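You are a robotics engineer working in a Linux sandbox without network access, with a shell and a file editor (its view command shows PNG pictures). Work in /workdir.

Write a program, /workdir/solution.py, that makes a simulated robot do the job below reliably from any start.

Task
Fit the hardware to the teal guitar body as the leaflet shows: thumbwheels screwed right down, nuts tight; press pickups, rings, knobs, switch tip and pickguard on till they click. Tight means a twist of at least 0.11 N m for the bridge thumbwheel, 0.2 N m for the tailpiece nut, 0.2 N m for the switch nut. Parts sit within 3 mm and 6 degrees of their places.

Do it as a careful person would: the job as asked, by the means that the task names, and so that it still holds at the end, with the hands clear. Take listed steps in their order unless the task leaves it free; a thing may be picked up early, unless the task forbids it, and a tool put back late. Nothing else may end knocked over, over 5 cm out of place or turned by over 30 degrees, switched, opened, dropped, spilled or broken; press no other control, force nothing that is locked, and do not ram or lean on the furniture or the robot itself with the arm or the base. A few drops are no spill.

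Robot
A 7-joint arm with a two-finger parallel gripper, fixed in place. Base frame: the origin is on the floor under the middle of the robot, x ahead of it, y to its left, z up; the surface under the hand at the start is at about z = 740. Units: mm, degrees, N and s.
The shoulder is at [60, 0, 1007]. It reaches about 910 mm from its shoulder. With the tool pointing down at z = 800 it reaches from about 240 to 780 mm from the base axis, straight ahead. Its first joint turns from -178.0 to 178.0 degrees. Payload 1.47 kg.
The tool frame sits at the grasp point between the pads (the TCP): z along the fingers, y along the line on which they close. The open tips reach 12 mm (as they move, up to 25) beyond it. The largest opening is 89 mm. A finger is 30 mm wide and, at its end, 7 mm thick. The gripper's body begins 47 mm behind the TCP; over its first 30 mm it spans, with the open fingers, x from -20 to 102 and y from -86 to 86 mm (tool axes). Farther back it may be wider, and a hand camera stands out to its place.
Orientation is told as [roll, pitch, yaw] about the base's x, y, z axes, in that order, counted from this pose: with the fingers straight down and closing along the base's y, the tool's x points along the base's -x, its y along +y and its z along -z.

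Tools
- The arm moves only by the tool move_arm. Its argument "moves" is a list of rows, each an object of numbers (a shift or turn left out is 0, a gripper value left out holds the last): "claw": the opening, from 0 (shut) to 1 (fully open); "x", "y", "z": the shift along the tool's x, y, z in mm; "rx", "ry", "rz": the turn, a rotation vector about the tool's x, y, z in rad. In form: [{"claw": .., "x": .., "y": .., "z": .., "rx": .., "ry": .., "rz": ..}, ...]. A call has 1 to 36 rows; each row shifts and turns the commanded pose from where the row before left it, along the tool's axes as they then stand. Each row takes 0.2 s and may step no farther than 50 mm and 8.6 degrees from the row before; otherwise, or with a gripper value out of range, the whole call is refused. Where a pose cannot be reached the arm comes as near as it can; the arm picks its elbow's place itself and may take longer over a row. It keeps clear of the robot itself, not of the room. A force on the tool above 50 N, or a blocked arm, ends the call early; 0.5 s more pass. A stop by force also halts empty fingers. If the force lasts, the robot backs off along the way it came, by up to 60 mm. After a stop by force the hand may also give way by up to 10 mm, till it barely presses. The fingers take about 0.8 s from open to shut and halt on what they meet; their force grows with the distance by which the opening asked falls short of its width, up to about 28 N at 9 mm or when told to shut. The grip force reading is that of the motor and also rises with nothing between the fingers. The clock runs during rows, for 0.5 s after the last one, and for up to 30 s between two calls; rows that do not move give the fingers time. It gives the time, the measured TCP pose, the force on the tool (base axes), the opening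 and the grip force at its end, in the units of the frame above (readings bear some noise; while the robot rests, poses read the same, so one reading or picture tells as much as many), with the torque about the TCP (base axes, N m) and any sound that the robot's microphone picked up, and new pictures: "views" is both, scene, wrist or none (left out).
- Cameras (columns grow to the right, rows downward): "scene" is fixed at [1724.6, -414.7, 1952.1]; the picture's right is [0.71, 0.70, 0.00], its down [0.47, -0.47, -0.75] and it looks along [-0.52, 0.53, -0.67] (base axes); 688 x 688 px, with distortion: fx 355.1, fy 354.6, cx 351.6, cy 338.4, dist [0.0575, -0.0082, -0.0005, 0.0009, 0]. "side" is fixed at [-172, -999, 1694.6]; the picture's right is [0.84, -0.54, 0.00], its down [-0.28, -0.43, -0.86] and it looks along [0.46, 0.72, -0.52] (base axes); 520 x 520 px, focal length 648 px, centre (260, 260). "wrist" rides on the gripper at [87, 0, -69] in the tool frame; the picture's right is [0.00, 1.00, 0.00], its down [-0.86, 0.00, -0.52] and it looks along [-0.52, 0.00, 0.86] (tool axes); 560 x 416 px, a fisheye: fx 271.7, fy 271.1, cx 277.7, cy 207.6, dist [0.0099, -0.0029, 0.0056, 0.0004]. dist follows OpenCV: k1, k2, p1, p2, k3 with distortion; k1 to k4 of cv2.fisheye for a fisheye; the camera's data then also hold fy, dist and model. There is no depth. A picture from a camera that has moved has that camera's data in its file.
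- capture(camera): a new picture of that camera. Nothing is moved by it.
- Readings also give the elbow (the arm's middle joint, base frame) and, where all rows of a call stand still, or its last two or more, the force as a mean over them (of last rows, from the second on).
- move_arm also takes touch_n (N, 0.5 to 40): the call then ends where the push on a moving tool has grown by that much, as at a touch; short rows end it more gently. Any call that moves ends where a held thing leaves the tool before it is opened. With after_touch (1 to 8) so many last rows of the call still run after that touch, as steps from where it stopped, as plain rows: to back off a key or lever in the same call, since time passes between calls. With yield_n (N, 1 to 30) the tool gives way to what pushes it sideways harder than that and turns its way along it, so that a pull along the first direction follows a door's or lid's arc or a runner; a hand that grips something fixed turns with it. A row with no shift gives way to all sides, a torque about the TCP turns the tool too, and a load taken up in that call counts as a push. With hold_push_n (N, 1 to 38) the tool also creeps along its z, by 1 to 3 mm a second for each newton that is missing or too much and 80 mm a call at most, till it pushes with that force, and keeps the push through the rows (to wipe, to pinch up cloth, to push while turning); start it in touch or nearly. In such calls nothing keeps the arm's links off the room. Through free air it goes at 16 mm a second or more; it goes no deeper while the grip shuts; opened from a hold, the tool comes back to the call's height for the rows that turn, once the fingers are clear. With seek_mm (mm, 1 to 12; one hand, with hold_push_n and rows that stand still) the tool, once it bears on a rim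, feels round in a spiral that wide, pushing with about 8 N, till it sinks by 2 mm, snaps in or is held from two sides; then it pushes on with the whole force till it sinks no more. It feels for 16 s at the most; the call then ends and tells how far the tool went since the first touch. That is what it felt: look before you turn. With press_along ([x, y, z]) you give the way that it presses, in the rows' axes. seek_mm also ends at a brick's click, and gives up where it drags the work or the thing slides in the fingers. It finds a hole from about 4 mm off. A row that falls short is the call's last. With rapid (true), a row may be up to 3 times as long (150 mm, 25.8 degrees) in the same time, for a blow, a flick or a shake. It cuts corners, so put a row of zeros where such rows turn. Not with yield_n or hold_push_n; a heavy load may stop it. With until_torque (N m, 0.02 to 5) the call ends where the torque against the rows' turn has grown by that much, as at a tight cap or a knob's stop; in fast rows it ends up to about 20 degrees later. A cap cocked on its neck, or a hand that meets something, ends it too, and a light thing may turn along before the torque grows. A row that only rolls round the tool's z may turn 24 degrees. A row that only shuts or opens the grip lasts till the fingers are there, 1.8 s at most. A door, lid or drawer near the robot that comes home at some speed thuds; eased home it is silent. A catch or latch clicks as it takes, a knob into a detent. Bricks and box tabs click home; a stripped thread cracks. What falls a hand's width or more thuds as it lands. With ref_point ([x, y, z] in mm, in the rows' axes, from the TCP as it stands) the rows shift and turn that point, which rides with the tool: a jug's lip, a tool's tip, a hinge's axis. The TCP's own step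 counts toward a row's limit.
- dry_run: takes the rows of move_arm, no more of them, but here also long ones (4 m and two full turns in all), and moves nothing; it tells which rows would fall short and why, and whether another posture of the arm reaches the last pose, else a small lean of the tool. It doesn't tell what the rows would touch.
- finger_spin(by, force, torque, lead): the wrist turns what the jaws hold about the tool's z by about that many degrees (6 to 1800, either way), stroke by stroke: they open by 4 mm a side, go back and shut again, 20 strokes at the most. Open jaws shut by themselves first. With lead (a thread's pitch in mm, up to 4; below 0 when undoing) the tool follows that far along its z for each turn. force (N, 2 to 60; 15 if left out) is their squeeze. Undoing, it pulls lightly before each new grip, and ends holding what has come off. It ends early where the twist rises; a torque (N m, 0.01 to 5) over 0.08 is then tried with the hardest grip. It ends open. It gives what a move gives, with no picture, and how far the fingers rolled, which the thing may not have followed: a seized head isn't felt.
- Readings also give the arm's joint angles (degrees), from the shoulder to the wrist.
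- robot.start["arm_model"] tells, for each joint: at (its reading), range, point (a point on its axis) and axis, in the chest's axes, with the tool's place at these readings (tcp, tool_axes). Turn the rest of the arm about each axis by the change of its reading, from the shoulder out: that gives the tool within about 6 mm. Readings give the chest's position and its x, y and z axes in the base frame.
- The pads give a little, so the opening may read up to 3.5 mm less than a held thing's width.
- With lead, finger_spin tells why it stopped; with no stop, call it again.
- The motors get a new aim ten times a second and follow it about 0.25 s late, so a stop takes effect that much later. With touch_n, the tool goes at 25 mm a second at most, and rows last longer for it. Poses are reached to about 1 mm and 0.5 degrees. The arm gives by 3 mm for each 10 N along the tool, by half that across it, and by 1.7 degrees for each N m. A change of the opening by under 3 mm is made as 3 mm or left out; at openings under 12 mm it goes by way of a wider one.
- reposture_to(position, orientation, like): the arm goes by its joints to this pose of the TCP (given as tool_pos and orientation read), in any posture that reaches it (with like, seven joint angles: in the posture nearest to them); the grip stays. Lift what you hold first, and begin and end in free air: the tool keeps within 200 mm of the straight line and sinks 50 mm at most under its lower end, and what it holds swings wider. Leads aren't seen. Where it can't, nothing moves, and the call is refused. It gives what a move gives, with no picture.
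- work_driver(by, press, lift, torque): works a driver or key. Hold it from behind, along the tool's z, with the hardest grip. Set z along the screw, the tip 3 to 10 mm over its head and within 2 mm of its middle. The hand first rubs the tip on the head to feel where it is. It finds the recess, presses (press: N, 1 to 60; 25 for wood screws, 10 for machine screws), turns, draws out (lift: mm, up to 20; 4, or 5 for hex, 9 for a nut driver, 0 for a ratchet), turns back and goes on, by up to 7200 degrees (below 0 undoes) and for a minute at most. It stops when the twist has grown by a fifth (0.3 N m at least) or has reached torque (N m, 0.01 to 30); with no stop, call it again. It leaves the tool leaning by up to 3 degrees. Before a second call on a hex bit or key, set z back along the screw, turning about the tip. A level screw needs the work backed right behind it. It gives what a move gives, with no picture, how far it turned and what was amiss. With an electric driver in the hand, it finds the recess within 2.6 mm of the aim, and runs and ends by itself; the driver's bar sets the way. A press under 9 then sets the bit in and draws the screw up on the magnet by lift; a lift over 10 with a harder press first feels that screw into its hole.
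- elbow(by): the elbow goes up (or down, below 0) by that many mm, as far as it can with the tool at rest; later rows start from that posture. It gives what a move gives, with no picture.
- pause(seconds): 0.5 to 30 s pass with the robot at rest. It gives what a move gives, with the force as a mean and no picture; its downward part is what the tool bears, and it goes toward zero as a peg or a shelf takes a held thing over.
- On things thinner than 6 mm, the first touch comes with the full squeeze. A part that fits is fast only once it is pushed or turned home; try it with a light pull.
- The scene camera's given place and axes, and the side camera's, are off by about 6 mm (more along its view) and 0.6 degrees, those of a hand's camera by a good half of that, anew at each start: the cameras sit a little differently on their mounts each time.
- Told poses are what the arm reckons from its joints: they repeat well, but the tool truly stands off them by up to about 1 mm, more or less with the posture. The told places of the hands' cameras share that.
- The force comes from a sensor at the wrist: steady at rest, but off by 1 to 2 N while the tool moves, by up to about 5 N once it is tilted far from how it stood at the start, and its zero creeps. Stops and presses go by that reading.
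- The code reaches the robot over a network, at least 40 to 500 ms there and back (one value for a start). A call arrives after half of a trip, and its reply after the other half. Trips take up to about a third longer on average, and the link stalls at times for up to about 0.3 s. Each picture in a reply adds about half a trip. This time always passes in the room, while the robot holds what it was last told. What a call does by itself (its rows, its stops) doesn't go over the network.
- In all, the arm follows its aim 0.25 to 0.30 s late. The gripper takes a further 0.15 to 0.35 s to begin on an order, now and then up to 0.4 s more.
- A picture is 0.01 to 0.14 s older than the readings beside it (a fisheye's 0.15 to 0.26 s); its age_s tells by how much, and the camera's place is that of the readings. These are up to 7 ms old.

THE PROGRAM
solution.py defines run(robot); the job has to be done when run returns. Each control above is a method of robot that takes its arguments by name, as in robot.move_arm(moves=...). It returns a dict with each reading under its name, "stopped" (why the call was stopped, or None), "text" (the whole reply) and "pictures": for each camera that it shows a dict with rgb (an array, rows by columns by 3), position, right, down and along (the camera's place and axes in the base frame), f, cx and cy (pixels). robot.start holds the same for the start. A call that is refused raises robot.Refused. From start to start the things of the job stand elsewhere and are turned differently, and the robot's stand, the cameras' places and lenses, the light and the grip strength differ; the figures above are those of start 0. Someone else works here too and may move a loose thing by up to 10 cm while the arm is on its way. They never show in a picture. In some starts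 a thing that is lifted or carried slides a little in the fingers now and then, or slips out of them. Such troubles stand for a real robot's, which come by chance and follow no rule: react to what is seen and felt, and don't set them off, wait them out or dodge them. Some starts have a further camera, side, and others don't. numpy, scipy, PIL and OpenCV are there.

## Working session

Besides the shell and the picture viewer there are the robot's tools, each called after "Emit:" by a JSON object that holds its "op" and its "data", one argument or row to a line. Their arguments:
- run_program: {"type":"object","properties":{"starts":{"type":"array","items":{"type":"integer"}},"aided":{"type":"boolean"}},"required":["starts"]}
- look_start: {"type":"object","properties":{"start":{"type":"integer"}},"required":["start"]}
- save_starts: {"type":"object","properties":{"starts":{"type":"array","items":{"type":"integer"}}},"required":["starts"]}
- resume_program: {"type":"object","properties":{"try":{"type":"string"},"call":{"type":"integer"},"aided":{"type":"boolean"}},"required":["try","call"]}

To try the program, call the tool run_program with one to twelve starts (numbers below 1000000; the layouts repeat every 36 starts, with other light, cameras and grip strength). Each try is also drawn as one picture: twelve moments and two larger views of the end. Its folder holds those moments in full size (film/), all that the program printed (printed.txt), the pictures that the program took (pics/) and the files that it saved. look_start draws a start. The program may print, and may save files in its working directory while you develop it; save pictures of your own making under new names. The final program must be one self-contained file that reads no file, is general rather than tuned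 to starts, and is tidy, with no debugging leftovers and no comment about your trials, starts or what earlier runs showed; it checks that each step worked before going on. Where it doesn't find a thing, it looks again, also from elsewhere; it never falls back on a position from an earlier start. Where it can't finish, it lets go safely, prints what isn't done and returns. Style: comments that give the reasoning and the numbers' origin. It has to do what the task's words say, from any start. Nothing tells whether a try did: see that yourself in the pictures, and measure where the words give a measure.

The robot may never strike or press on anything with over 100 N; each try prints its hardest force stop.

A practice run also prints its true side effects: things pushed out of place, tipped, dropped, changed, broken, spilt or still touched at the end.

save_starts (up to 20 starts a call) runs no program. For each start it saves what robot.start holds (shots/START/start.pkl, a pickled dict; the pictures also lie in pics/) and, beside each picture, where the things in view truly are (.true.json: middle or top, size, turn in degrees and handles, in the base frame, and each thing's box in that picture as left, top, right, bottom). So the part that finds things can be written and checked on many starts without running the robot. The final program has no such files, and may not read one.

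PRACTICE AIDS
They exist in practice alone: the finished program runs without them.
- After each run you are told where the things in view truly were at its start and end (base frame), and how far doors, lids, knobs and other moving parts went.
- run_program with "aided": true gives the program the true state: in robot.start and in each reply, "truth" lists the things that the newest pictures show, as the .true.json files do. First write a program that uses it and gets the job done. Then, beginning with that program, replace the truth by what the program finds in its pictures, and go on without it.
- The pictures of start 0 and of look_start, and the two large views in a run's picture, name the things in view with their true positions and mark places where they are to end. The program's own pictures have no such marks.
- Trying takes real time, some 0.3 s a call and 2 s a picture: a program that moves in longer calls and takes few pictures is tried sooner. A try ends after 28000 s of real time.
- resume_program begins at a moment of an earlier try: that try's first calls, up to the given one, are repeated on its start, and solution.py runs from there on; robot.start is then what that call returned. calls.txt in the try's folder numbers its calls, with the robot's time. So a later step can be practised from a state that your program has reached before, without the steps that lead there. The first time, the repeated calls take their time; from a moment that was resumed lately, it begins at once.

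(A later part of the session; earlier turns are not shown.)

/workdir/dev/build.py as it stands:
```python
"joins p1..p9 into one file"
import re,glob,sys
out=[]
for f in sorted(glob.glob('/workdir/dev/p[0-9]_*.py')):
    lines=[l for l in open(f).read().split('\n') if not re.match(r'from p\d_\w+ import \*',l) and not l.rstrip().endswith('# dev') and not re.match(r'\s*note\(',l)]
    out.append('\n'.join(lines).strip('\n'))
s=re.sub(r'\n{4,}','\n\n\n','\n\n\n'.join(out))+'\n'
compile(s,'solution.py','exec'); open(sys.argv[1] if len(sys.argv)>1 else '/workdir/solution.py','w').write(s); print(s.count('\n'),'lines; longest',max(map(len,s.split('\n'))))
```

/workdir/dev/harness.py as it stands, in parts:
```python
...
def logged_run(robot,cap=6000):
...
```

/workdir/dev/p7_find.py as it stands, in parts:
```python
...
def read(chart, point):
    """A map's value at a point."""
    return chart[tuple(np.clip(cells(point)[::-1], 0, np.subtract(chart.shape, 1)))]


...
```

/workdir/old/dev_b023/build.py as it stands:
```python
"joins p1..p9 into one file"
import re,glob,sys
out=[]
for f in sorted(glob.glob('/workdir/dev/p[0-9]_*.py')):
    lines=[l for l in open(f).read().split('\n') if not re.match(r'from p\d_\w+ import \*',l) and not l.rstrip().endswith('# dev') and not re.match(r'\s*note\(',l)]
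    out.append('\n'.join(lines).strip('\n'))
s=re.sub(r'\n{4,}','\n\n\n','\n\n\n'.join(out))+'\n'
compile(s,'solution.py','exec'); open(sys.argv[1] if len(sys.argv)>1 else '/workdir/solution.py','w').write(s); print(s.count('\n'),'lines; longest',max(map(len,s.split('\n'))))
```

```bash
cd /workdir; sed -n 1,270p dev/p9_job.py
```

```text
from p8_scene import *


# ---------------------------------------------------------------- Taking and turning parts

def next_lies(part):
    """The lies that get a part upright or one step nearer to that, the best first.

    Each is a list of the part's directions that may point up, with their costs.
    """
    up = part.T[:3, :3].T @ Z
    tilt, side = angle(up, Z), unit(up * (1, 1, 0)) if abs(up[2]) < 0.995 else Y
    if tilt <= 45:
        return [[(Z, 0)]]
    # A part that is let go within 12 degrees of upright settles by itself.
    upright = [(Z, 0), (turn(np.cross(Z, side), 12) @ Z, 1.5)]
    # One move turns a part by 120 degrees at most, so one that is upside down goes on its side first.
    if part.kind in ROUND:
        return [upright, [(turn(Z, a) @ side, 0) for a in (ANY if tilt > 160 else (0,))]]
    if not part.kind.endswith("pickup"):
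        # A slim one can also be set on one end, past the plumb, and falls the rest of the way.
        upright += [(turn(Y, a) @ Z, abs(a) / 10) for a in (-70, -55, -35, 35, 55, 70)]
    on_end, on_side = [(X, 0), (-X, 0)], [(Y, 0), (-Y, 0)]
    return [upright] + [on_end] * (part.kind in ("bridge", "tailpiece")) + [on_side] * (part.kind not in STILTS)


class Hand:
    """Gets hold of parts however they lie."""

    def __init__(self, arm, scene):
        self.arm, self.scene = arm, scene
        self.kind = self.grasp = None   # of the part that is held
        self.H = None                   # its pose in the tool frame
        self.source = None              # the tool's pose when it took the part

    def plan(self, part, targets, leans, least_bite):
        """The best grasp that suits both the part as it lies and one of the targets, and that target; or None.

        The targets are (pose, extra cost). No grasp costs less than its slant and 0.4, which ends the search early.
        """
        P, reaches, best, most = part.T, self.arm.reaches, None, 30.0
        here, there = self.scene.obstacles(middle(part), part), self.scene.obstacles(targets[0][0][:3, 3], part)
        options = [(min(g.slant(P, D) + extra for D, extra in targets), g) for g in grasps(part.kind, P, leans)]
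        for least, g in sorted(options, key=lambda option: option[0]):
            if least + 0.4 >= most:
                break
            # The fingers open by 8 mm more than the part's width, or by 4 where room is short.
            wide, narrow = g.room(P, here, 8), g.room(P, here, 4)
            room, play = (wide, 8) if g.best(wide, 8)[1] > min(g.best(narrow, 4)[1] - 0.5, 5) else (narrow, 4)
            grasp, bite, cost = g.best(room, play)
            if bite < least_bite or least + cost >= most or not reaches(P @ grasp.G @ pose(-8 * Z)):
                continue
            for D, extra in targets:
                if g.slant(P, D) + extra + cost < most:
                    grasp, bite, both = g.best(np.minimum(room, g.room(D, there, 4)), play)
                    total = g.slant(P, D) + extra + both
                    if bite >= least_bite and total < most and reaches(D @ grasp.G) and reaches(P @ grasp.G):
                        best, most = (grasp, D), total - 0.02
        if best:  # dev
            note("plan", part.kind, most, best[0].bite, best[0].play, P @ best[0].G, best[1] @ best[0].G)
        return best

    def pick(self, part, planned):
        """Takes a part and lifts it; a look, the way down, the width and a light pull each have to be right."""
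        arm, kind, T = self.arm, part.kind, part.T @ planned.G
        width, play = planned.width, planned.play
        arm.grip(width + play)
        arm.travel(T @ pose(-25 * Z))
        # Someone may have moved it meanwhile. The fingers hide some of it, so half its former match will do.
        still = fit([arm.look()], SHAPES[kind], part.T, (4, 3, 2, 2), (1, 1, 0.5, 2, 2, 2))
        note("still", inv(part.T) @ still.T, still.quality)
        if still.quality < 0.45 * part.quality:
            raise Trouble(f"the {kind} is no longer where it was")
        arm.settle(T @ pose(-25 * Z))
        short = arm.feel(T)
        on_floor = not hand_fits(shifted(T, -2 * Z), width, play, self.scene.obstacles(middle(part), part))
        if planned.bite < 4.5 and short < 1.5 and on_floor:
            # A shallow hold on a floor needs the last millimetre: the tips go down till they touch.
            arm.feel(shifted(T, -2 * Z), step=1, force=2)
            arm.shift(0.3 * Z)
        grasp = Grasp(inv(part.T) @ arm.T, width, planned.faces, play=play)
        note("down", short, grasp.bite, arm.force)
        if short > 2 and grasp.bite < min(0.6 * planned.bite, 4):
            raise arm.bumped(f"the fingers don't get round the {kind}")
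        arm.grip(0)
        note("gripped", arm.width)
        if not -3.5 < arm.width - width < 2.5:   # the pads give by up to 3.5 mm
            arm.grip(width + play)
            raise Trouble(f"the fingers didn't close on the {kind}'s sides")
        self.scene.drop(part)
        self.kind, self.grasp, self.source, arm.held = kind, grasp, arm.T, arm.width
        # The pads draw the part into their middle.
        H = inv(grasp.G)
        self.take_up(shifted(H, -apply(H, grasp.faces.mean((0, 1)))[1] * Y))
        if arm.feel(shifted(arm.T, 25 * Z), step=10, force=8) > 10:   # far more than a part weighs
            self.release(play)
            raise Stuck(f"the {kind} is stuck")
        arm.clicked = False

    def take_up(self, H):
        self.H, self.arm.load = H, apply(H, SHAPES[self.kind].points)

    def measure(self, pic):
        """Fits the held part in a picture. It can slide and turn only in the plane of the pads."""
        shape, T, axes = SHAPES[self.kind], pic.tool @ self.H, pic.tool[:3, :3]
        found = fit([pic], shape, T, (4, 3, 2, 2), (1, 0.4, 0.4, 0.3, 0.5, 0.7), axes)
        tries = [fit([pic], shape, shifted(T, axes @ shift), (8, 6, 4, 3, 2, 2), (4, 0.4, 4, 0.3, 8, 0.7), axes)
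                 for shift in ((0, 0, 0), (0, 0, 4), (4, 0, 0), (-4, 0, 0))]
        slid = max(tries, key=lambda f: f.quality)
        note("hand", self.kind, inv(T) @ found.T, found.quality, inv(T) @ slid.T, slid.quality, "TRUTH", T)
        # One picture tells depth poorly, so a slide is believed only if it matches much better.
        found = slid if slid.quality > 1.3 * found.quality + 0.05 else found
        if found.quality < 0.2:
            raise Trouble(f"the {self.kind} isn't seen where the fingers took it")
        self.take_up(inv(pic.tool) @ found.T)

    def release(self, play):
        self.arm.forget_load()
        self.arm.grip(self.grasp.width + play)

    def set_down(self, T, play):
        """Lowers the held part, with the tool going to T, till it touches, and lets go."""
        arm = self.arm
        arm.travel(shifted(T, 15 * Z))
        arm.feel(shifted(T, -4 * Z), step=2, force=2)
        self.scene.loose.insert(0, Part(self.kind, arm.T @ self.H))
        self.release(play)
        arm.withdraw()

    def clear(self):
        """After trouble: puts back what is held, and draws the open fingers away. Returns whether it put one back."""
        arm, put_back = self.arm, False
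        if arm.held:
            try:
                self.set_down(self.source, self.grasp.play)
                put_back = True
            except Trouble as trouble:
                print(trouble)
                self.scene.stale = True
        if arm.held:
            self.release(8)
        if arm.lowest(arm.T) < CRUISE - 15:
            arm.withdraw()
        return put_back

    def regrasp(self, part):
        """Stands a part that leans, lies or can't be held well upright on the bare bench, or gets it nearer to that.

        Returns whether there was a way to take it. A shallow bite is tried only where there is no deeper one.
        """
        shape, spot, choices = SHAPES[part.kind], self.scene.clearing(), next_lies(part)
        up, in_the_open = part.T[:3, :3].T @ Z, np.linalg.norm(middle(part) - spot) < 70
        for least_bite, choice in itertools.product((2.8, 1.8, 0.8), choices):
            # Merely moving a part that lies on its side in the open is the last resort.
            if least_bite > 1 and in_the_open and up[2] < 0.7 and any(top @ up > 0.97 for top, _ in choice):
                continue
            turns = [(turn(Z, yaw) @ align(top, Z), extra) for top, extra in choice for yaw in ANY]
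            # A thin part may be let go 4 mm up, which leaves room for the fingertips.
            targets = [(pose(spot - (R @ shape.middle) * (1, 1, 0) + (fall - (shape.points @ R[2]).min()) * Z, R),
                        extra + fall / 2) for R, extra in turns for fall in ((0, 4) if part.kind in STILTS else (0,))]
            plan = self.plan(part, targets, range(-180, 180, 5), least_bite)
            if plan:
                self.pick(part, plan[0])
                self.set_down(plan[1] @ inv(self.H), 10)
                if choice is choices[0]:
                    T = self.scene.loose[0].T
                    self.scene.loose[0] = part._replace(T=stood_up(T, shape.points[(shape.points @ T[2, :3]).argmin()]))
                return True
        return False

    def lane(self, part, least_gain):
        """The best way to slide a part with the shut fingers to where it has more room, by least_gain mm; or None.

        Returns the tool's pose at the start, the way to go, and whether the fingers drag the part by its top.
        """
        centre, corners, chart = middle(part), apply(part.T, SHAPES[part.kind].points), self.scene.heights(part)
        level, top = corners[:, 2].min() + 3, corners[:, 2].max()
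        room = np.minimum(ndimage.distance_transform_edt(chart < level) * CELL, 55)   # 55 mm is all that the hand needs
        points = np.dstack([GRID, chart])[chart > level]
        points = points[np.abs(points[:, :2] - centre[:2]).max(1) < 420]
        summit = corners[corners[:, 2] > top - 1.5].mean(0) - centre
        # A drag takes a part with a level top along; one that lies or leans may only roll or rock.
        doubt = 0 if abs(part.T[2, 2]) > 0.97 else 6
        best, most = None, read(room, centre) + least_gain
        for yaw, side, sense in itertools.product(range(0, 360, 15), (0, -3, 3, -6, 6), (1, -1)):
            # The camera trails or leads, whichever the wrist allows. The fingers are 30 mm wide: for a push they
            # come down 4 mm behind the part, for a drag on its top or 9 mm ahead of that.
            R = tool_axes(yaw)
            way = sense * R[:, 0]
            reach = (corners - centre) @ way
            for drag, offset, cost in ((False, (reach.min() - 19) * way, 2), (True, summit, doubt),
                                       (True, summit + 9 * way, doubt + 1)):
                start = pose(np.r_[(centre + offset + side * R[:, 1])[:2], (top if drag else level) + finger_reach(0)], R)
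                for length in (0, *range(14, 100 if drag else 300, 14)):
                    T, there = shifted(start, length * way), centre + (length - 4 * (not drag)) * way
                    # It may step down from a tray or the plate, but not off the body or into a cavity.
                    if (not 330 < there[0] < 780 or length and not level - 13 < read(chart, there + reach.max() * way) < level
                            or not hand_fits(T, 0, 0, points[np.abs(points[:, :2] - T[:2, 3]).max(1) < 160])):
                        break
                    gain = read(room, there) - length / 20 - abs(side) / 3 - cost
                    if length and gain > most and self.arm.reaches(T) and self.arm.reaches(start):
                        best, most = (start, length * way, drag), gain
        note("slide", part.kind, most - read(room, centre), *(best or ()))
        return best

    def slide(self, part, least_gain):
        """Slides a part that is hemmed in to where it has more room. Returns whether there was a lane for that."""
        arm, lane = self.arm, self.lane(part, least_gain)
        if lane is None:
            return False
        start, way, drag = lane
        arm.grip(0)
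        arm.travel(shifted(start, 25 * Z))
        if arm.feel(shifted(start, -3 * drag * Z), step=2, force=2) > 2 + 4 * drag:
            raise arm.bumped(f"the fingers don't get at the {part.kind}")
        if drag:
            arm.shift(-1.2 * Z)   # some 4 N, by the arm's give
        arm.feel(shifted(arm.T, way), step=4, force=6)
        moved = (arm.T[:3, 3] - start[:3, 3]) * (1, 1, 0)
        back = 0 * Z if drag else -3.5 * unit(moved)
        self.scene.drop(part)
        self.scene.loose.insert(0, part._replace(T=shifted(part.T, moved + back)))
        arm.move(shifted(arm.T, back), shifted(arm.T, back + 25 * Z), step=10)
        return True

    def make_room(self, part):
        """For a part that can't be taken: slides it into the open, or moves a neighbour away, or at least shifts it."""
        scene, core = self.scene, apply(part.T, SHAPES[part.kind].core)
        if self.slide(part, 6):
            return
        for other in scene.loose[1:]:
            if other.kind not in STILTS and cdist(core, apply(other.T, SHAPES[other.kind].core)).min() < 25:
                scene.drop(other)
                found = scene.close_look(other)
                if found:
                    scene.loose.append(found)
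                    if self.regrasp(found):
                        return
                scene.stale |= not found
        if not self.slide(part, -15):
            self.arm.bumps = []   # they bar more than was in the way
            scene.distrust(part.kind)
            raise Trouble(f"the {part.kind} can't be taken as it lies")

    def fetch(self, seat):
        """Takes the part for a seat, held so that it can go on; returns the pose on the body to bring it to."""
        shape, thin = SHAPES[seat.kind], seat.kind in STILTS
        for attempt in range(6):
            part = self.scene.locate(seat.kind)
            B, upright = self.scene.B, stood_up(part.T, shape.middle)
            # A fit tells heights to about 2 mm, so a lesser slope is taken for none.
            level = np.abs(apply(upright, shape.points) - apply(part.T, shape.points))[:, 2].max() < 2.2
            if level:
                part = self.scene.loose[0] = part._replace(T=upright)
            if level or thin and part.T[2, 2] > 0.85:
                # A thin part may be let go a little above its place, once it is on its posts.
                falls = range(0, 9 if seat.how == "lay" else 5, 2) if thin else (0,)
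                z = seat.z if seat.how == "press" else seat.on
                targets = [(B @ seat_pose(seat, z + fall, yaw), fall / 4) for yaw in seat.yaws for fall in falls]
                # The plates lie so far out that the hand has to lean. Other parts are held straight, and are
                # first moved into the open if the bite would be shallow.
                leans, least_bite = (range(-55, 56, 5), 0.8) if thin else ((0,), 1.5 if attempt else 2.8)
                plan = self.plan(part, targets, leans, least_bite)
                if plan:
                    self.pick(part, plan[0])
                    return inv(B) @ plan[1]
            if not self.regrasp(part):
                self.make_room(part)
        raise Trouble(f"the {seat.kind} doesn't come to stand upright")
```

```bash
cd /workdir; sed -n 271,520p dev/p9_job.py
```

```text
# ---------------------------------------------------------------- Fitting parts

class Job:
    """Brings each part to its seat, fastens it, and checks it."""

    attempts = 15   # for each part

    def __init__(self, robot):
        self.arm = Arm(robot)
        self.scene = Scene(self.arm)
        self.hand = Hand(self.arm, self.scene)
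        self.brought = False   # whether the part that is being worked on may be on its seat by now

    def height(self):
        """Height of the held part's underside over the body."""
        return (inv(self.scene.B) @ self.arm.T @ self.hand.H)[2, 3]

    def put_on(self, seat, D):
        """Lowers the held part onto its post or into its cavity, to the pose D on the body."""
        arm, scene, hand = self.arm, self.scene, self.hand
        goal = max(D[2, 3], seat.on)
        caught = goal + min(2.5, (seat.entry - goal) / 2)   # a part that stops above this has caught on something

        def tool_at(z):
            return scene.B @ shifted(D, (z - D[2, 3]) * Z) @ inv(hand.H)

        planned = tool_at(seat.entry + 10)
        arm.travel(planned)
        for _ in range(3):
            # The part and the body are measured in one picture, so the errors of camera and arm cancel.
            pic = arm.look()
            hand.measure(pic)
            if not scene.follow_body([pic], [(SHAPES[seat.kind], pic.tool @ hand.H)]):
                scene.find_body()
                arm.travel(tool_at(seat.entry + 10))
                continue
            if not arm.reaches(tool_at(goal)) or angle(tool_at(goal)[:3, 2], planned[:3, 2]) > 25:
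                break   # it has turned too far in the fingers
            arm.move(tool_at(seat.entry + 10), tool_at(seat.entry + 4), step=5)
            arm.settle(tool_at(seat.entry + 4))
            arm.feel(tool_at(goal - (2 if D[2, 3] <= seat.on else 0)), step=2)
            note("touch", inv(scene.B) @ arm.T @ hand.H, arm.force)
            if self.height() > caught and not arm.clicked:
                down = arm.T[:3, :3].T @ -Z
                arm.call("move_arm", moves=[{}] * 3, hold_push_n=6, seek_mm=3, press_along=down.tolist())
                note("seek", inv(scene.B) @ arm.T @ hand.H, arm.force)
            if self.height() < caught or arm.clicked:
                return
            arm.shift((seat.entry + 10 - self.height()) * Z, step=5)
        raise Trouble(f"the {seat.kind} doesn't go on")

    def screw(self, seat):
        """Spins the part down its thread and on to a twist well over the one asked for.

        Returns whether it took the whole thread's turns, at 270 degrees a millimetre or more, to get there.
        """
        arm, B, (needed, tips) = self.arm, self.scene.B, SCREWS[seat.kind]
        width = HOLDS[seat.kind][0][1]
        R = arm.T[:3, :3] if arm.held else tool_axes(180 + arm.azimuth(apply(B, (*seat.at, 0))))
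        T = pose(apply(B, (*seat.at, tips + finger_reach(width))), align(R[:, 2], -B[:3, 2]) @ R)
        if arm.held:
            self.hand.release(8)
        else:
            arm.grip(width + 8)
            arm.travel(shifted(T, 25 * Z))
        if arm.feel(T, step=2) > 3:
            raise Trouble(f"the fingers don't get round the {seat.kind}")
        arm.settle(T)
        # The part travels down between the pads while the hand stays; a token lead has the robot tell why it stopped.
        # The longest thread takes some 2300 degrees and the pads slip at about 0.27 N m, so fingers that have rolled
        # far more are slipping, and the margin of twist is then made smaller.
        rolled = 0.0
        while rolled < 5000:
            margin = float(np.interp(rolled, (2800, 4200), (0.07, 0.01)))
            reply = arm.call("finger_spin", by=1800, force=15, torque=needed + margin, lead=0.1)
            rolled += max(abs(reply["fingers rolled"]), 100)
            note("spin", arm.T[:3, 3] - T[:3, 3])
            # The fingers end some 10 mm wider than what they held; a bare post would resist, too.
            if arm.width < width + 4:
                arm.grip(width + 8)
                raise Trouble(f"the {seat.kind} isn't between the fingers")
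            if "torque asked for" in str(reply["stopped"]):
                arm.withdraw()
                return rolled > 270 * (seat.on - seat.z)
            # On a part that doesn't bite, the hand creeps up by 2 mm a call.
            arm.settle(pose(T[:3, 3], align(arm.T[:3, 2], T[:3, 2]) @ arm.T[:3, :3]))
        raise self.turn_down(seat, "doesn't get tight")

    def turn_down(self, seat, why):
        """Gives up a part on its seat, so that it is taken off again; a two-faced one is then tried the other way up."""
        T = self.scene.B @ seat_pose(seat, seat.z)
        self.scene.loose.insert(0, Part(seat.kind, turned_over(seat.kind, T) if seat.kind in TWO_FACED else T))
        self.brought = False
        return Trouble(f"the {seat.kind} {why}")

    def push(self, most):
        """Presses straight down, harder step by step, till a click or till the force is `most`; then unloads.

        The arm gives by about 0.5 mm a newton and bends outward as it does, so each step also takes back the side force.
        """
        arm, start, rest, given = self.arm, self.arm.T, self.arm.force, np.zeros(3)
        for _ in range(40):
            load = arm.force - rest
            if arm.clicked or load[2] > most or given[2] < -35:
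                break
            step = np.r_[np.clip(0.15 * load[:2], -0.6, 0.6), -np.clip((most + 0.7 - load[2]) / 2.2, 0.4, 2)]
            given += step
            if arm.call("move_arm", moves=[row(step @ arm.T[:3, :3]), {}, {}])["stopped"]:
                given[:] = 0   # after a stop the robot has unloaded by itself
                break
        note("push", arm.T[:3, 3] - start[:3, 3], arm.force - rest, arm.clicked)
        back = (arm.T[2, 3] - start[2, 3]) * Z - given
        arm.call("move_arm", moves=[row(back @ arm.T[:3, :3] / 4)] * 4 + [{}] * 2)

    def push_top(self, seat, z, most):
        """Presses with the fingertips on a part whose underside is at the height z.

        A ring clicks only if it is pressed on both sides, so there the fingers straddle the pickup, 1 mm off it.
        """
        arm, top, width = self.arm, SHAPES[seat.kind].points[:, 2].max(), 40 * (seat.kind == "ring")
        T = self.scene.B @ pose((*seat.at, z + top + finger_reach(width)), tool_axes(180))
        arm.travel(shifted(T, 15 * Z))
        arm.grip(width)
        arm.settle(shifted(T, 15 * Z))
        arm.feel(shifted(T, -4 * Z), step=2, force=2)
        self.push(most)
        if width:
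            arm.grip(width + 6)   # under load they close on the pickup, and would pull it out
        arm.withdraw()

    def press(self, seat):
        """Presses the part till it clicks: the clips take up to 45 N, and the robot stops at 50.

        A small part is first pressed in the grip, which keeps it straight.
        """
        arm = self.arm
        if seat.kind in ROUND:
            self.push(44)
        self.hand.release(4)
        arm.withdraw()
        # If a ring's last sound was a pop, that may have been the pickup inside it.
        inside = [s for s in STEPS if seat.kind == "ring" and s.at == seat.at and s.kind != "ring"]
        for target in [seat, seat] + inside:
            if not arm.clicked:
                self.push_top(target, target.on, 47)
        if not arm.clicked:
            raise self.turn_down(seat, "doesn't click")
        return True

    def lay(self, seat):
        """Lets the part down on its posts; one that has stuck on them gets a light push. Only a look can tell the result."""
        if self.arm.held:
            self.hand.release(4)
            self.arm.withdraw()
        else:
            self.push_top(seat, seat.z + 4, 8)
        return False

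    def inspect(self, seat):
        """The part that is seen at a seat, or None, and how far it is above home (infinitely if it is over 3 mm askew)."""
        scene, shape = self.scene, SHAPES[seat.kind]
        centre = (*seat.at, seat.z + shape.middle[2])
        pics = self.arm.orbit(apply(scene.B, centre))
        if not scene.follow_body(pics, [(shape, scene.B @ seat_pose(seat, seat.z))]):
            scene.find_body()
            pics = self.arm.orbit(apply(scene.B, centre))
        fits = [fit(pics, shape, scene.B @ seat_pose(seat, z), (4, 3, 2, 2), (3, 3, 3, 5, 5, 5), others=scene.assembly())
                for z in np.unique(np.r_[np.arange(seat.z, seat.entry + 1, 3), seat.on, seat.entry])]
        part = max((judge(pics, seat.kind, found) for found in fits), key=lambda p: p.merit)
        off = inv(scene.B @ seat_pose(seat, seat.z)) @ part.T
        note("inspect", seat.kind, off, part.quality, part.hue)
        if part.quality < 0.38 or part.hue < 0.3:   # a bare post matches to 0.3 at most
            return None, np.inf
        # A round part is too small for its tilt to be told; of a long one the worse end counts.
        length = 0 if seat.kind in ROUND else shape.points[:, 0].max()
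        centred = np.hypot(*off[:2, 3]) + abs(off[1, 0]) * length < 3
        return part, off[2, 3] + abs(off[2, 0]) * length if centred else np.inf

    def fit_part(self, seat):
        """Works on a seat till its part is felt, heard or seen to be home."""
        scene, fasten = self.scene, {"screw": self.screw, "press": self.press, "lay": self.lay}[seat.how]
        self.brought = self.arm.clicked = fastened = False
        for attempt in range(self.attempts):
            try:
                if self.hand.clear():
                    self.brought = False
                part, above = self.inspect(seat) if self.brought else (None, np.inf)
                if above < 2 and (fastened or seat.how == "press" and self.arm.clicked):
                    break
                # What is on its thread is screwed on, and what has stuck on its posts is pushed, twice at the most.
                # Anything else is taken afresh.
                highest = {"screw": seat.on + 2, "lay": seat.entry - 3 if attempt % 3 else 0, "press": -np.inf}[seat.how]
                if seat.z + above >= highest:
                    if part:
                        scene.loose.insert(0, part)
                    scene.stale |= self.brought and not part
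                    self.brought = False
                    D = self.hand.fetch(seat)
                    self.brought = True
                    self.put_on(seat, D)
                if fasten(seat):
                    break
                fastened = True
            except Lost:
                raise
            except Trouble as trouble:
                print(f"{trouble}; trying again")
                note("TROUBLE", trouble)
                # A part that has slipped onto its seat may have clicked in there: what then resists a pull is fast.
                self.brought |= isinstance(trouble, Stuck)
                fastened = isinstance(trouble, Stuck) and seat.how == "press"
                scene.stale |= isinstance(trouble, Slip) or attempt >= 2
                if attempt % 4 == 3 and not self.brought:
                    scene.distrust(seat.kind)
        else:
            raise Trouble(f"the {seat.kind} doesn't get home")
        scene.tick_off(seat)

    def assemble(self):
        self.scene.find_body()
        for seat in STEPS:
            note("=====", seat.kind, self)
            self.fit_part(seat)

    def park(self):
        """Leaves the hand empty, open and well away from the work."""
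        self.hand.clear()
        self.arm.travel(pose((400, 0, 1000), tool_axes(180)))
        self.arm.grip(WIDEST)


def run(robot):
    job = Job(robot)
    for stage in (job.assemble, job.park):
        try:
            stage()
        except Trouble as trouble:
            print(f"Stopped: {trouble}.")
    left = [seat.kind for seat in STEPS[len(job.scene.fitted):]]
    print("Not fitted: " + ", ".join(left) + "." if left else "All the hardware is fitted.")
```

```bash
cd /workdir; python dev/build.py /tmp/built.py; cat > /tmp/a.py <<'E'
import ast,builtins,symtable,re,collections
src=open('/tmp/built.py').read()
top=symtable.symtable(src,'b','exec')
glob={s.get_name() for s in top.get_symbols() if s.is_assigned() or s.is_imported() or s.is_namespace()}
used=collections.Counter()
def walk(t,path):
    for s in t.get_symbols():
        n=s.get_name()
        if s.is_referenced() and (s.is_global() or t is top):
            used[n]+=1
            if n not in glob and not hasattr(builtins,n): print('UNDEFINED',path,n)
        if t.get_type()=='function' and s.is_local() and not s.is_referenced() and n not in('_','self','.0'):
            def free(t):
                return any(n in [x.get_name() for x in c.get_symbols() if x.is_free()] for c in t.get_children())
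            if not free(t): print('unused local',path,n)
        if t.get_type()=='function' and s.is_local() and n in glob: print('shadow',path,n)
    for c in t.get_children(): walk(c,path+'.'+c.get_name())
walk(top,'')
print('unused globals',[g for g in glob if not used[g]])
tree=ast.parse(src)
st=collections.Counter(); ld=collections.Counter()
for n in ast.walk(tree):
    if isinstance(n,ast.Attribute): (st if isinstance(n.ctx,ast.Store) else ld)[n.attr]+=1
    if isinstance(n,ast.ClassDef):
        for f in n.body:
            if isinstance(f,ast.FunctionDef): st[f.name]+=1
print('stored never read',[a for a in st if not ld[a]])
mine=collections.Counter()
for n in ast.walk(tree):
    if isinstance(n,ast.Attribute) and isinstance(n.ctx,ast.Load):
        b=n.value
        nm=b.id if isinstance(b,ast.Name) else b.attr if isinstance(b,ast.Attribute) else None
        if nm in('self','arm','scene','hand','job','grasp','planned','g','pic','eye','shape','part','seat','found') and n.attr not in st: mine[(nm,n.attr)]+=1
print(mine)
E
python /tmp/a.py; cat dev/stress.py; cat dev/resurvey.py; cat dev/sumlog.py; cat dev/lg.sh; ls runs | tail -15
```

```text
1959 lines; longest 128
shadow .circle z
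shadow .circle at
shadow .rect z
shadow .rect at
shadow .block at
shadow .rod at
shadow .disc z
shadow .disc at
unused local .bores diameter
unused local .bores top
shadow .bores at
shadow .bores z
unused local .Shape.__init__ normal
unused local .fingertips tip
shadow .fit w
unused local .pickup rows
unused local .pickup pole
shadow .pickup x
shadow .pickup y
shadow .seat_pose z
unused local .clashes.within core
shadow .Arm.posture _
shadow .Arm.call name
unused local .Arm.move step
shadow .Arm.settle _
shadow .Arm.clear x
shadow .Arm.clear y
shadow .Arm.clear z
shadow .Arm.swing _
shadow .hand_room x
shadow .hand_room y
shadow .hand_room z
shadow .Grasp.holds x
shadow .Grasp.holds _
shadow .Grasp.holds z
unused local .grasps level
shadow .rough_poses _
unused local .search tilts
unused local .poles y
shadow .poles y
unused local .poles z
shadow .poles z
shadow .poles x
unused local .regions labels
unused local .best_views around
shadow .draw_body y
unused local .Scene.drop part
shadow .Scene.find_body y
shadow .Scene.survey x
shadow .Scene.survey y
shadow .Scene.survey _
shadow .Scene.places x
shadow .Scene.places y
shadow .Scene.chart_land x
shadow .Scene.chart_land y
unused local .Scene.heights skip
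unused local .Scene.tick_off wanted
unused local .Scene.tick_off home
shadow .Hand.regrasp.genexpr _
unused local .Hand.fetch falls
unused local .Hand.fetch z
shadow .Hand.fetch z
shadow .Job.put_on _
shadow .Job.put_on.tool_at z
shadow .Job.push _
shadow .Job.push_top z
shadow .Job.inspect z
unused globals ['run', '_']
stored never read ['__init__']
Counter({('seat', 'entry'): 10, ('seat', 'z'): 10, ('found', 'quality'): 8, ('part', 'quality'): 7, ('seat', 'on'): 6, ('seat', 'at'): 6, ('seat', 'how'): 6, ('part', '_replace'): 3, ('part', 'hue'): 3, ('part', 'merit'): 3, ('seat', 'yaws'): 2, ('found', 'evidence'): 1, ('self', 'attempts'): 1})
"every part is dropped once on its way; wheels and tailpiece nuts aren't spun"
from harness import *
class Stress(Job):
    spin=False
    def put_on(self,seat,D):
        arm,rng=self.arm,self.rng
        if self.todrop:
            self.todrop-=1
            goal=self.scene.B@shifted(D,(seat.entry+10-D[2,3])*Z)@inv(self.hand.H); r=rng.random(); claw=float(min(1,(arm.width+10)/89))
            if r<0.08: arm.shift(rng.uniform(0,50)*Z); rows=[{'claw':claw}]
            elif r<0.75:
                f=rng.random(); a,b=arm.T,goal
                T=pose(a[:3,3]*(1-f)+b[:3,3]*f,a[:3,:3] if f<.5 else b[:3,:3]); T=arm.raised(T,CRUISE); arm.travel(T)
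                step=(unit((b-a)[:3,3]*(1,1,0))*rng.uniform(5,30))@arm.T[:3,:3]; row=dict(zip('xyz',step.tolist()))
                rows=[row,dict(row,claw=claw),row,row]
            else: arm.travel(shifted(goal,rng.uniform(0,30)*Z)); rows=[{'claw':claw}]
            arm.forget_load(); arm.call('move_arm',moves=rows+[{}]*6)
            note('DROP',seat.kind,round(r,2),arm.T[:3,3]); raise Slip('dropped on purpose')
        super().put_on(seat,D)
    def screw(self,seat):
        if self.spin and seat.kind=='switch nut': return super().screw(seat)
        if self.arm.held: self.hand.release(8); self.arm.withdraw()
        part,above=self.inspect(seat); at=apply(self.scene.B,(*seat.at,10))
        ts=[t for t in truth_of(self.tap,seat.kind,3) if np.linalg.norm((t['centre']-at)[:2])<4]; note('nospin',brief(ts))
        if not ts and not part: raise Trouble('nothing between the fingers')
        if ts and ts[0]['tilt']>90: raise self.turn_down(seat,"doesn't get tight")
        return True
class Over(BaseException): pass
def run(robot,plan,cap=2200,flip=()):
    "plan: list of (step index, drops)"
    tap,log=begin(robot); sys.stdout=log
    job=Stress(tap); job.tap=tap; job.rng=np.random.default_rng(start_number()); tapped(job,tap); sc=job.scene
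    STEPS[3]=STEPS[3]._replace(z=14.3,on=14.3); fails=[]; locate=sc.locate; t0=time.time()
    def capped(kind):
        job.kind=kind
        if tap.t>cap or time.time()-t0>2.2*cap: raise Over
        return locate(kind)
    sc.locate=capped
    sc.find_body()
    try:
      for i,drops in plan:
        seat=STEPS[i]; note('=====',seat.kind,job); job.todrop=drops; job.attempts=15+drops
        try:
            if i in flip:
                p=sc.locate(seat.kind); sc.loose[0]=p._replace(T=turned_over(p.kind,p.T)); note('FLIPPED')
            job.fit_part(seat)
            if seat.how=='screw' and not (job.spin and seat.kind=='switch nut'): sc.fitted[-1]=(seat.kind,seat_pose(seat,seat.on))
        except Trouble as e:
            note('FAILED',seat.kind,e); fails.append(seat.kind)
            try:
                job.hand.clear()
                if sc.stale: sc.survey()
                known=[middle(p) for p in sc.loose]+[apply(sc.B@D,SHAPES[k].middle) for k,D in sc.fitted]
                for t in truth_of(tap,seat.kind):
                    if t['centre'][2]>700 and (not known or cdist([t['centre']],known).min()>4):
                        k0=len(tap.shots); job.arm.orbit(np.array(t['centre'])); record(job,tap,'lost',k0,state(job),kind=seat.kind,at=t); note('lost at',brief([t]))
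            except Trouble as e: note('no look',e)
        except Exception: traceback.print_exc(file=log); fails.append('CRASH '+seat.kind)
    except Over: note('OVER')
    try: job.park()
    except Trouble as e: note('park',e)
    note('END',fails)
"runs the survey again on recorded pictures"
from evs import *
class FakeArm:
    def __init__(s,pics): s.p=list(pics); s.eye=pics[0].eye; s.bumps=[]
    def orbit(s,*a): out,s.p=s.p[:3],s.p[3:]; return out
def scene_of(r,pics):
    sc=Scene(FakeArm(pics)); b=r['before']; sc.B=r.get('after',b)['B']; sc.fitted=list(b['fitted']); sc.loose=[Part(*p) for p in b['loose']]; sc.find_body=lambda:None
    return sc
def again(run,r,fresh=False):
    sc=scene_of(r,pictures(run,r)); t=time.time()
    if fresh: sc.loose=[]
    else: sc.loose=[p for p in sc.loose if p.kind!=r['kind']]
    wanted=collections.Counter(r['wanted'])
    if not fresh: wanted=collections.Counter(p.kind for p in sc.loose)+collections.Counter({r['kind']:wanted[r['kind']]})
    sc.wanted=lambda:wanted; sc.survey()
    return sc,time.time()-t
if __name__=='__main__':
    for c in sys.argv[1:]:
        k,n=c.split(':'); run=glob.glob('/workdir/runs/02[1-9]_start'+k)[0].split('/')[-1]; r=[r for r in recs(run) if r['what']=='survey' and r['n']==int(n)][0]
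        sc,t=again(run,r); kind=r['kind']
        print(c,kind,'%.0fs'%t,'truth',brief([t for t in r['truth'] if t['name']==NAMES.get(kind,kind)]),'||',*[f"{middle(p).round().astype(int).tolist()} t{angle(p.T[:3,2],Z):.0f} q{p.quality:.2f} h{p.hue:.2f};" for p in sc.loose if p.kind==kind],flush=True)
"per part: duration, troubles"
import sys,re,glob,collections
for f in sorted(glob.glob(f'/workdir/runs/{sys.argv[1]}*/log.txt')):
    run=f.split('/')[-2]; cur=None; out=[]
    def flush(t):
        if cur and (cur['fail'] or t-cur['t']>float(sys.argv[2]) ):
            c=collections.Counter(cur['tr'])
            out.append(f"  #{cur['n']} {cur['kind']} {t-cur['t']}s {'FAILED '+cur['fail'] if cur['fail'] else 'ok'} | "+'; '.join(f'{v}x {k}' for k,v in c.items()))
    t=0
    for l in open(f):
        m=re.match(r'#(\d+) t(\d+) (.*)',l)
        if not m: continue
        n,t,s=int(m[1]),int(m[2]),m[3]
        if s.startswith('====='): flush(t); cur=dict(n=n,t=t,kind=s[6:].split(' real')[0],tr=[],fail='')
        elif s.startswith('TROUBLE') and 'on purpose' not in s: cur['tr'].append(s[8:].replace('the ','').replace(cur['kind'],'~')[:40])
        elif s.startswith('FAILED'): cur['fail']=s[8+len(cur['kind']):].replace('the ','').replace(cur['kind'],'~')[:30]
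        elif s.startswith('FLIPPED'): cur['tr'].append('FLIP')
    flush(t); print(run,t,'s'); print('\n'.join(out))
#!/bin/bash
# lg.sh run from to : compact log between call numbers
awk -v a=${2:-0} -v b=${3:-99999} '/^#/{n=substr($1,2)+0} n>=a&&n<=b' /workdir/runs/$1/log.txt | grep -vE '^    |trying again| spin |follow \(-?0\.. -?0\.. .* 0\.[5-9]' | sed 's/-0\.0 /0 /g; s/ 0\.0 / 0 /g' | cut -c1-${W:-210}
022_start510
022_start515
022_start516
023_start540
023_start541
023_start542
023_start543
023_start544
023_start545
023_start546
023_start547
023_start548
023_start549
023_start550
023_start551
```

```bash
cd /workdir; cp -r dev old/dev_b024; cat > solution.py <<'E'
import sys; sys.path.insert(0,'/workdir/dev')
import harness
def run(robot): harness.logged_run(robot)
E
```

```text
(no output)
```

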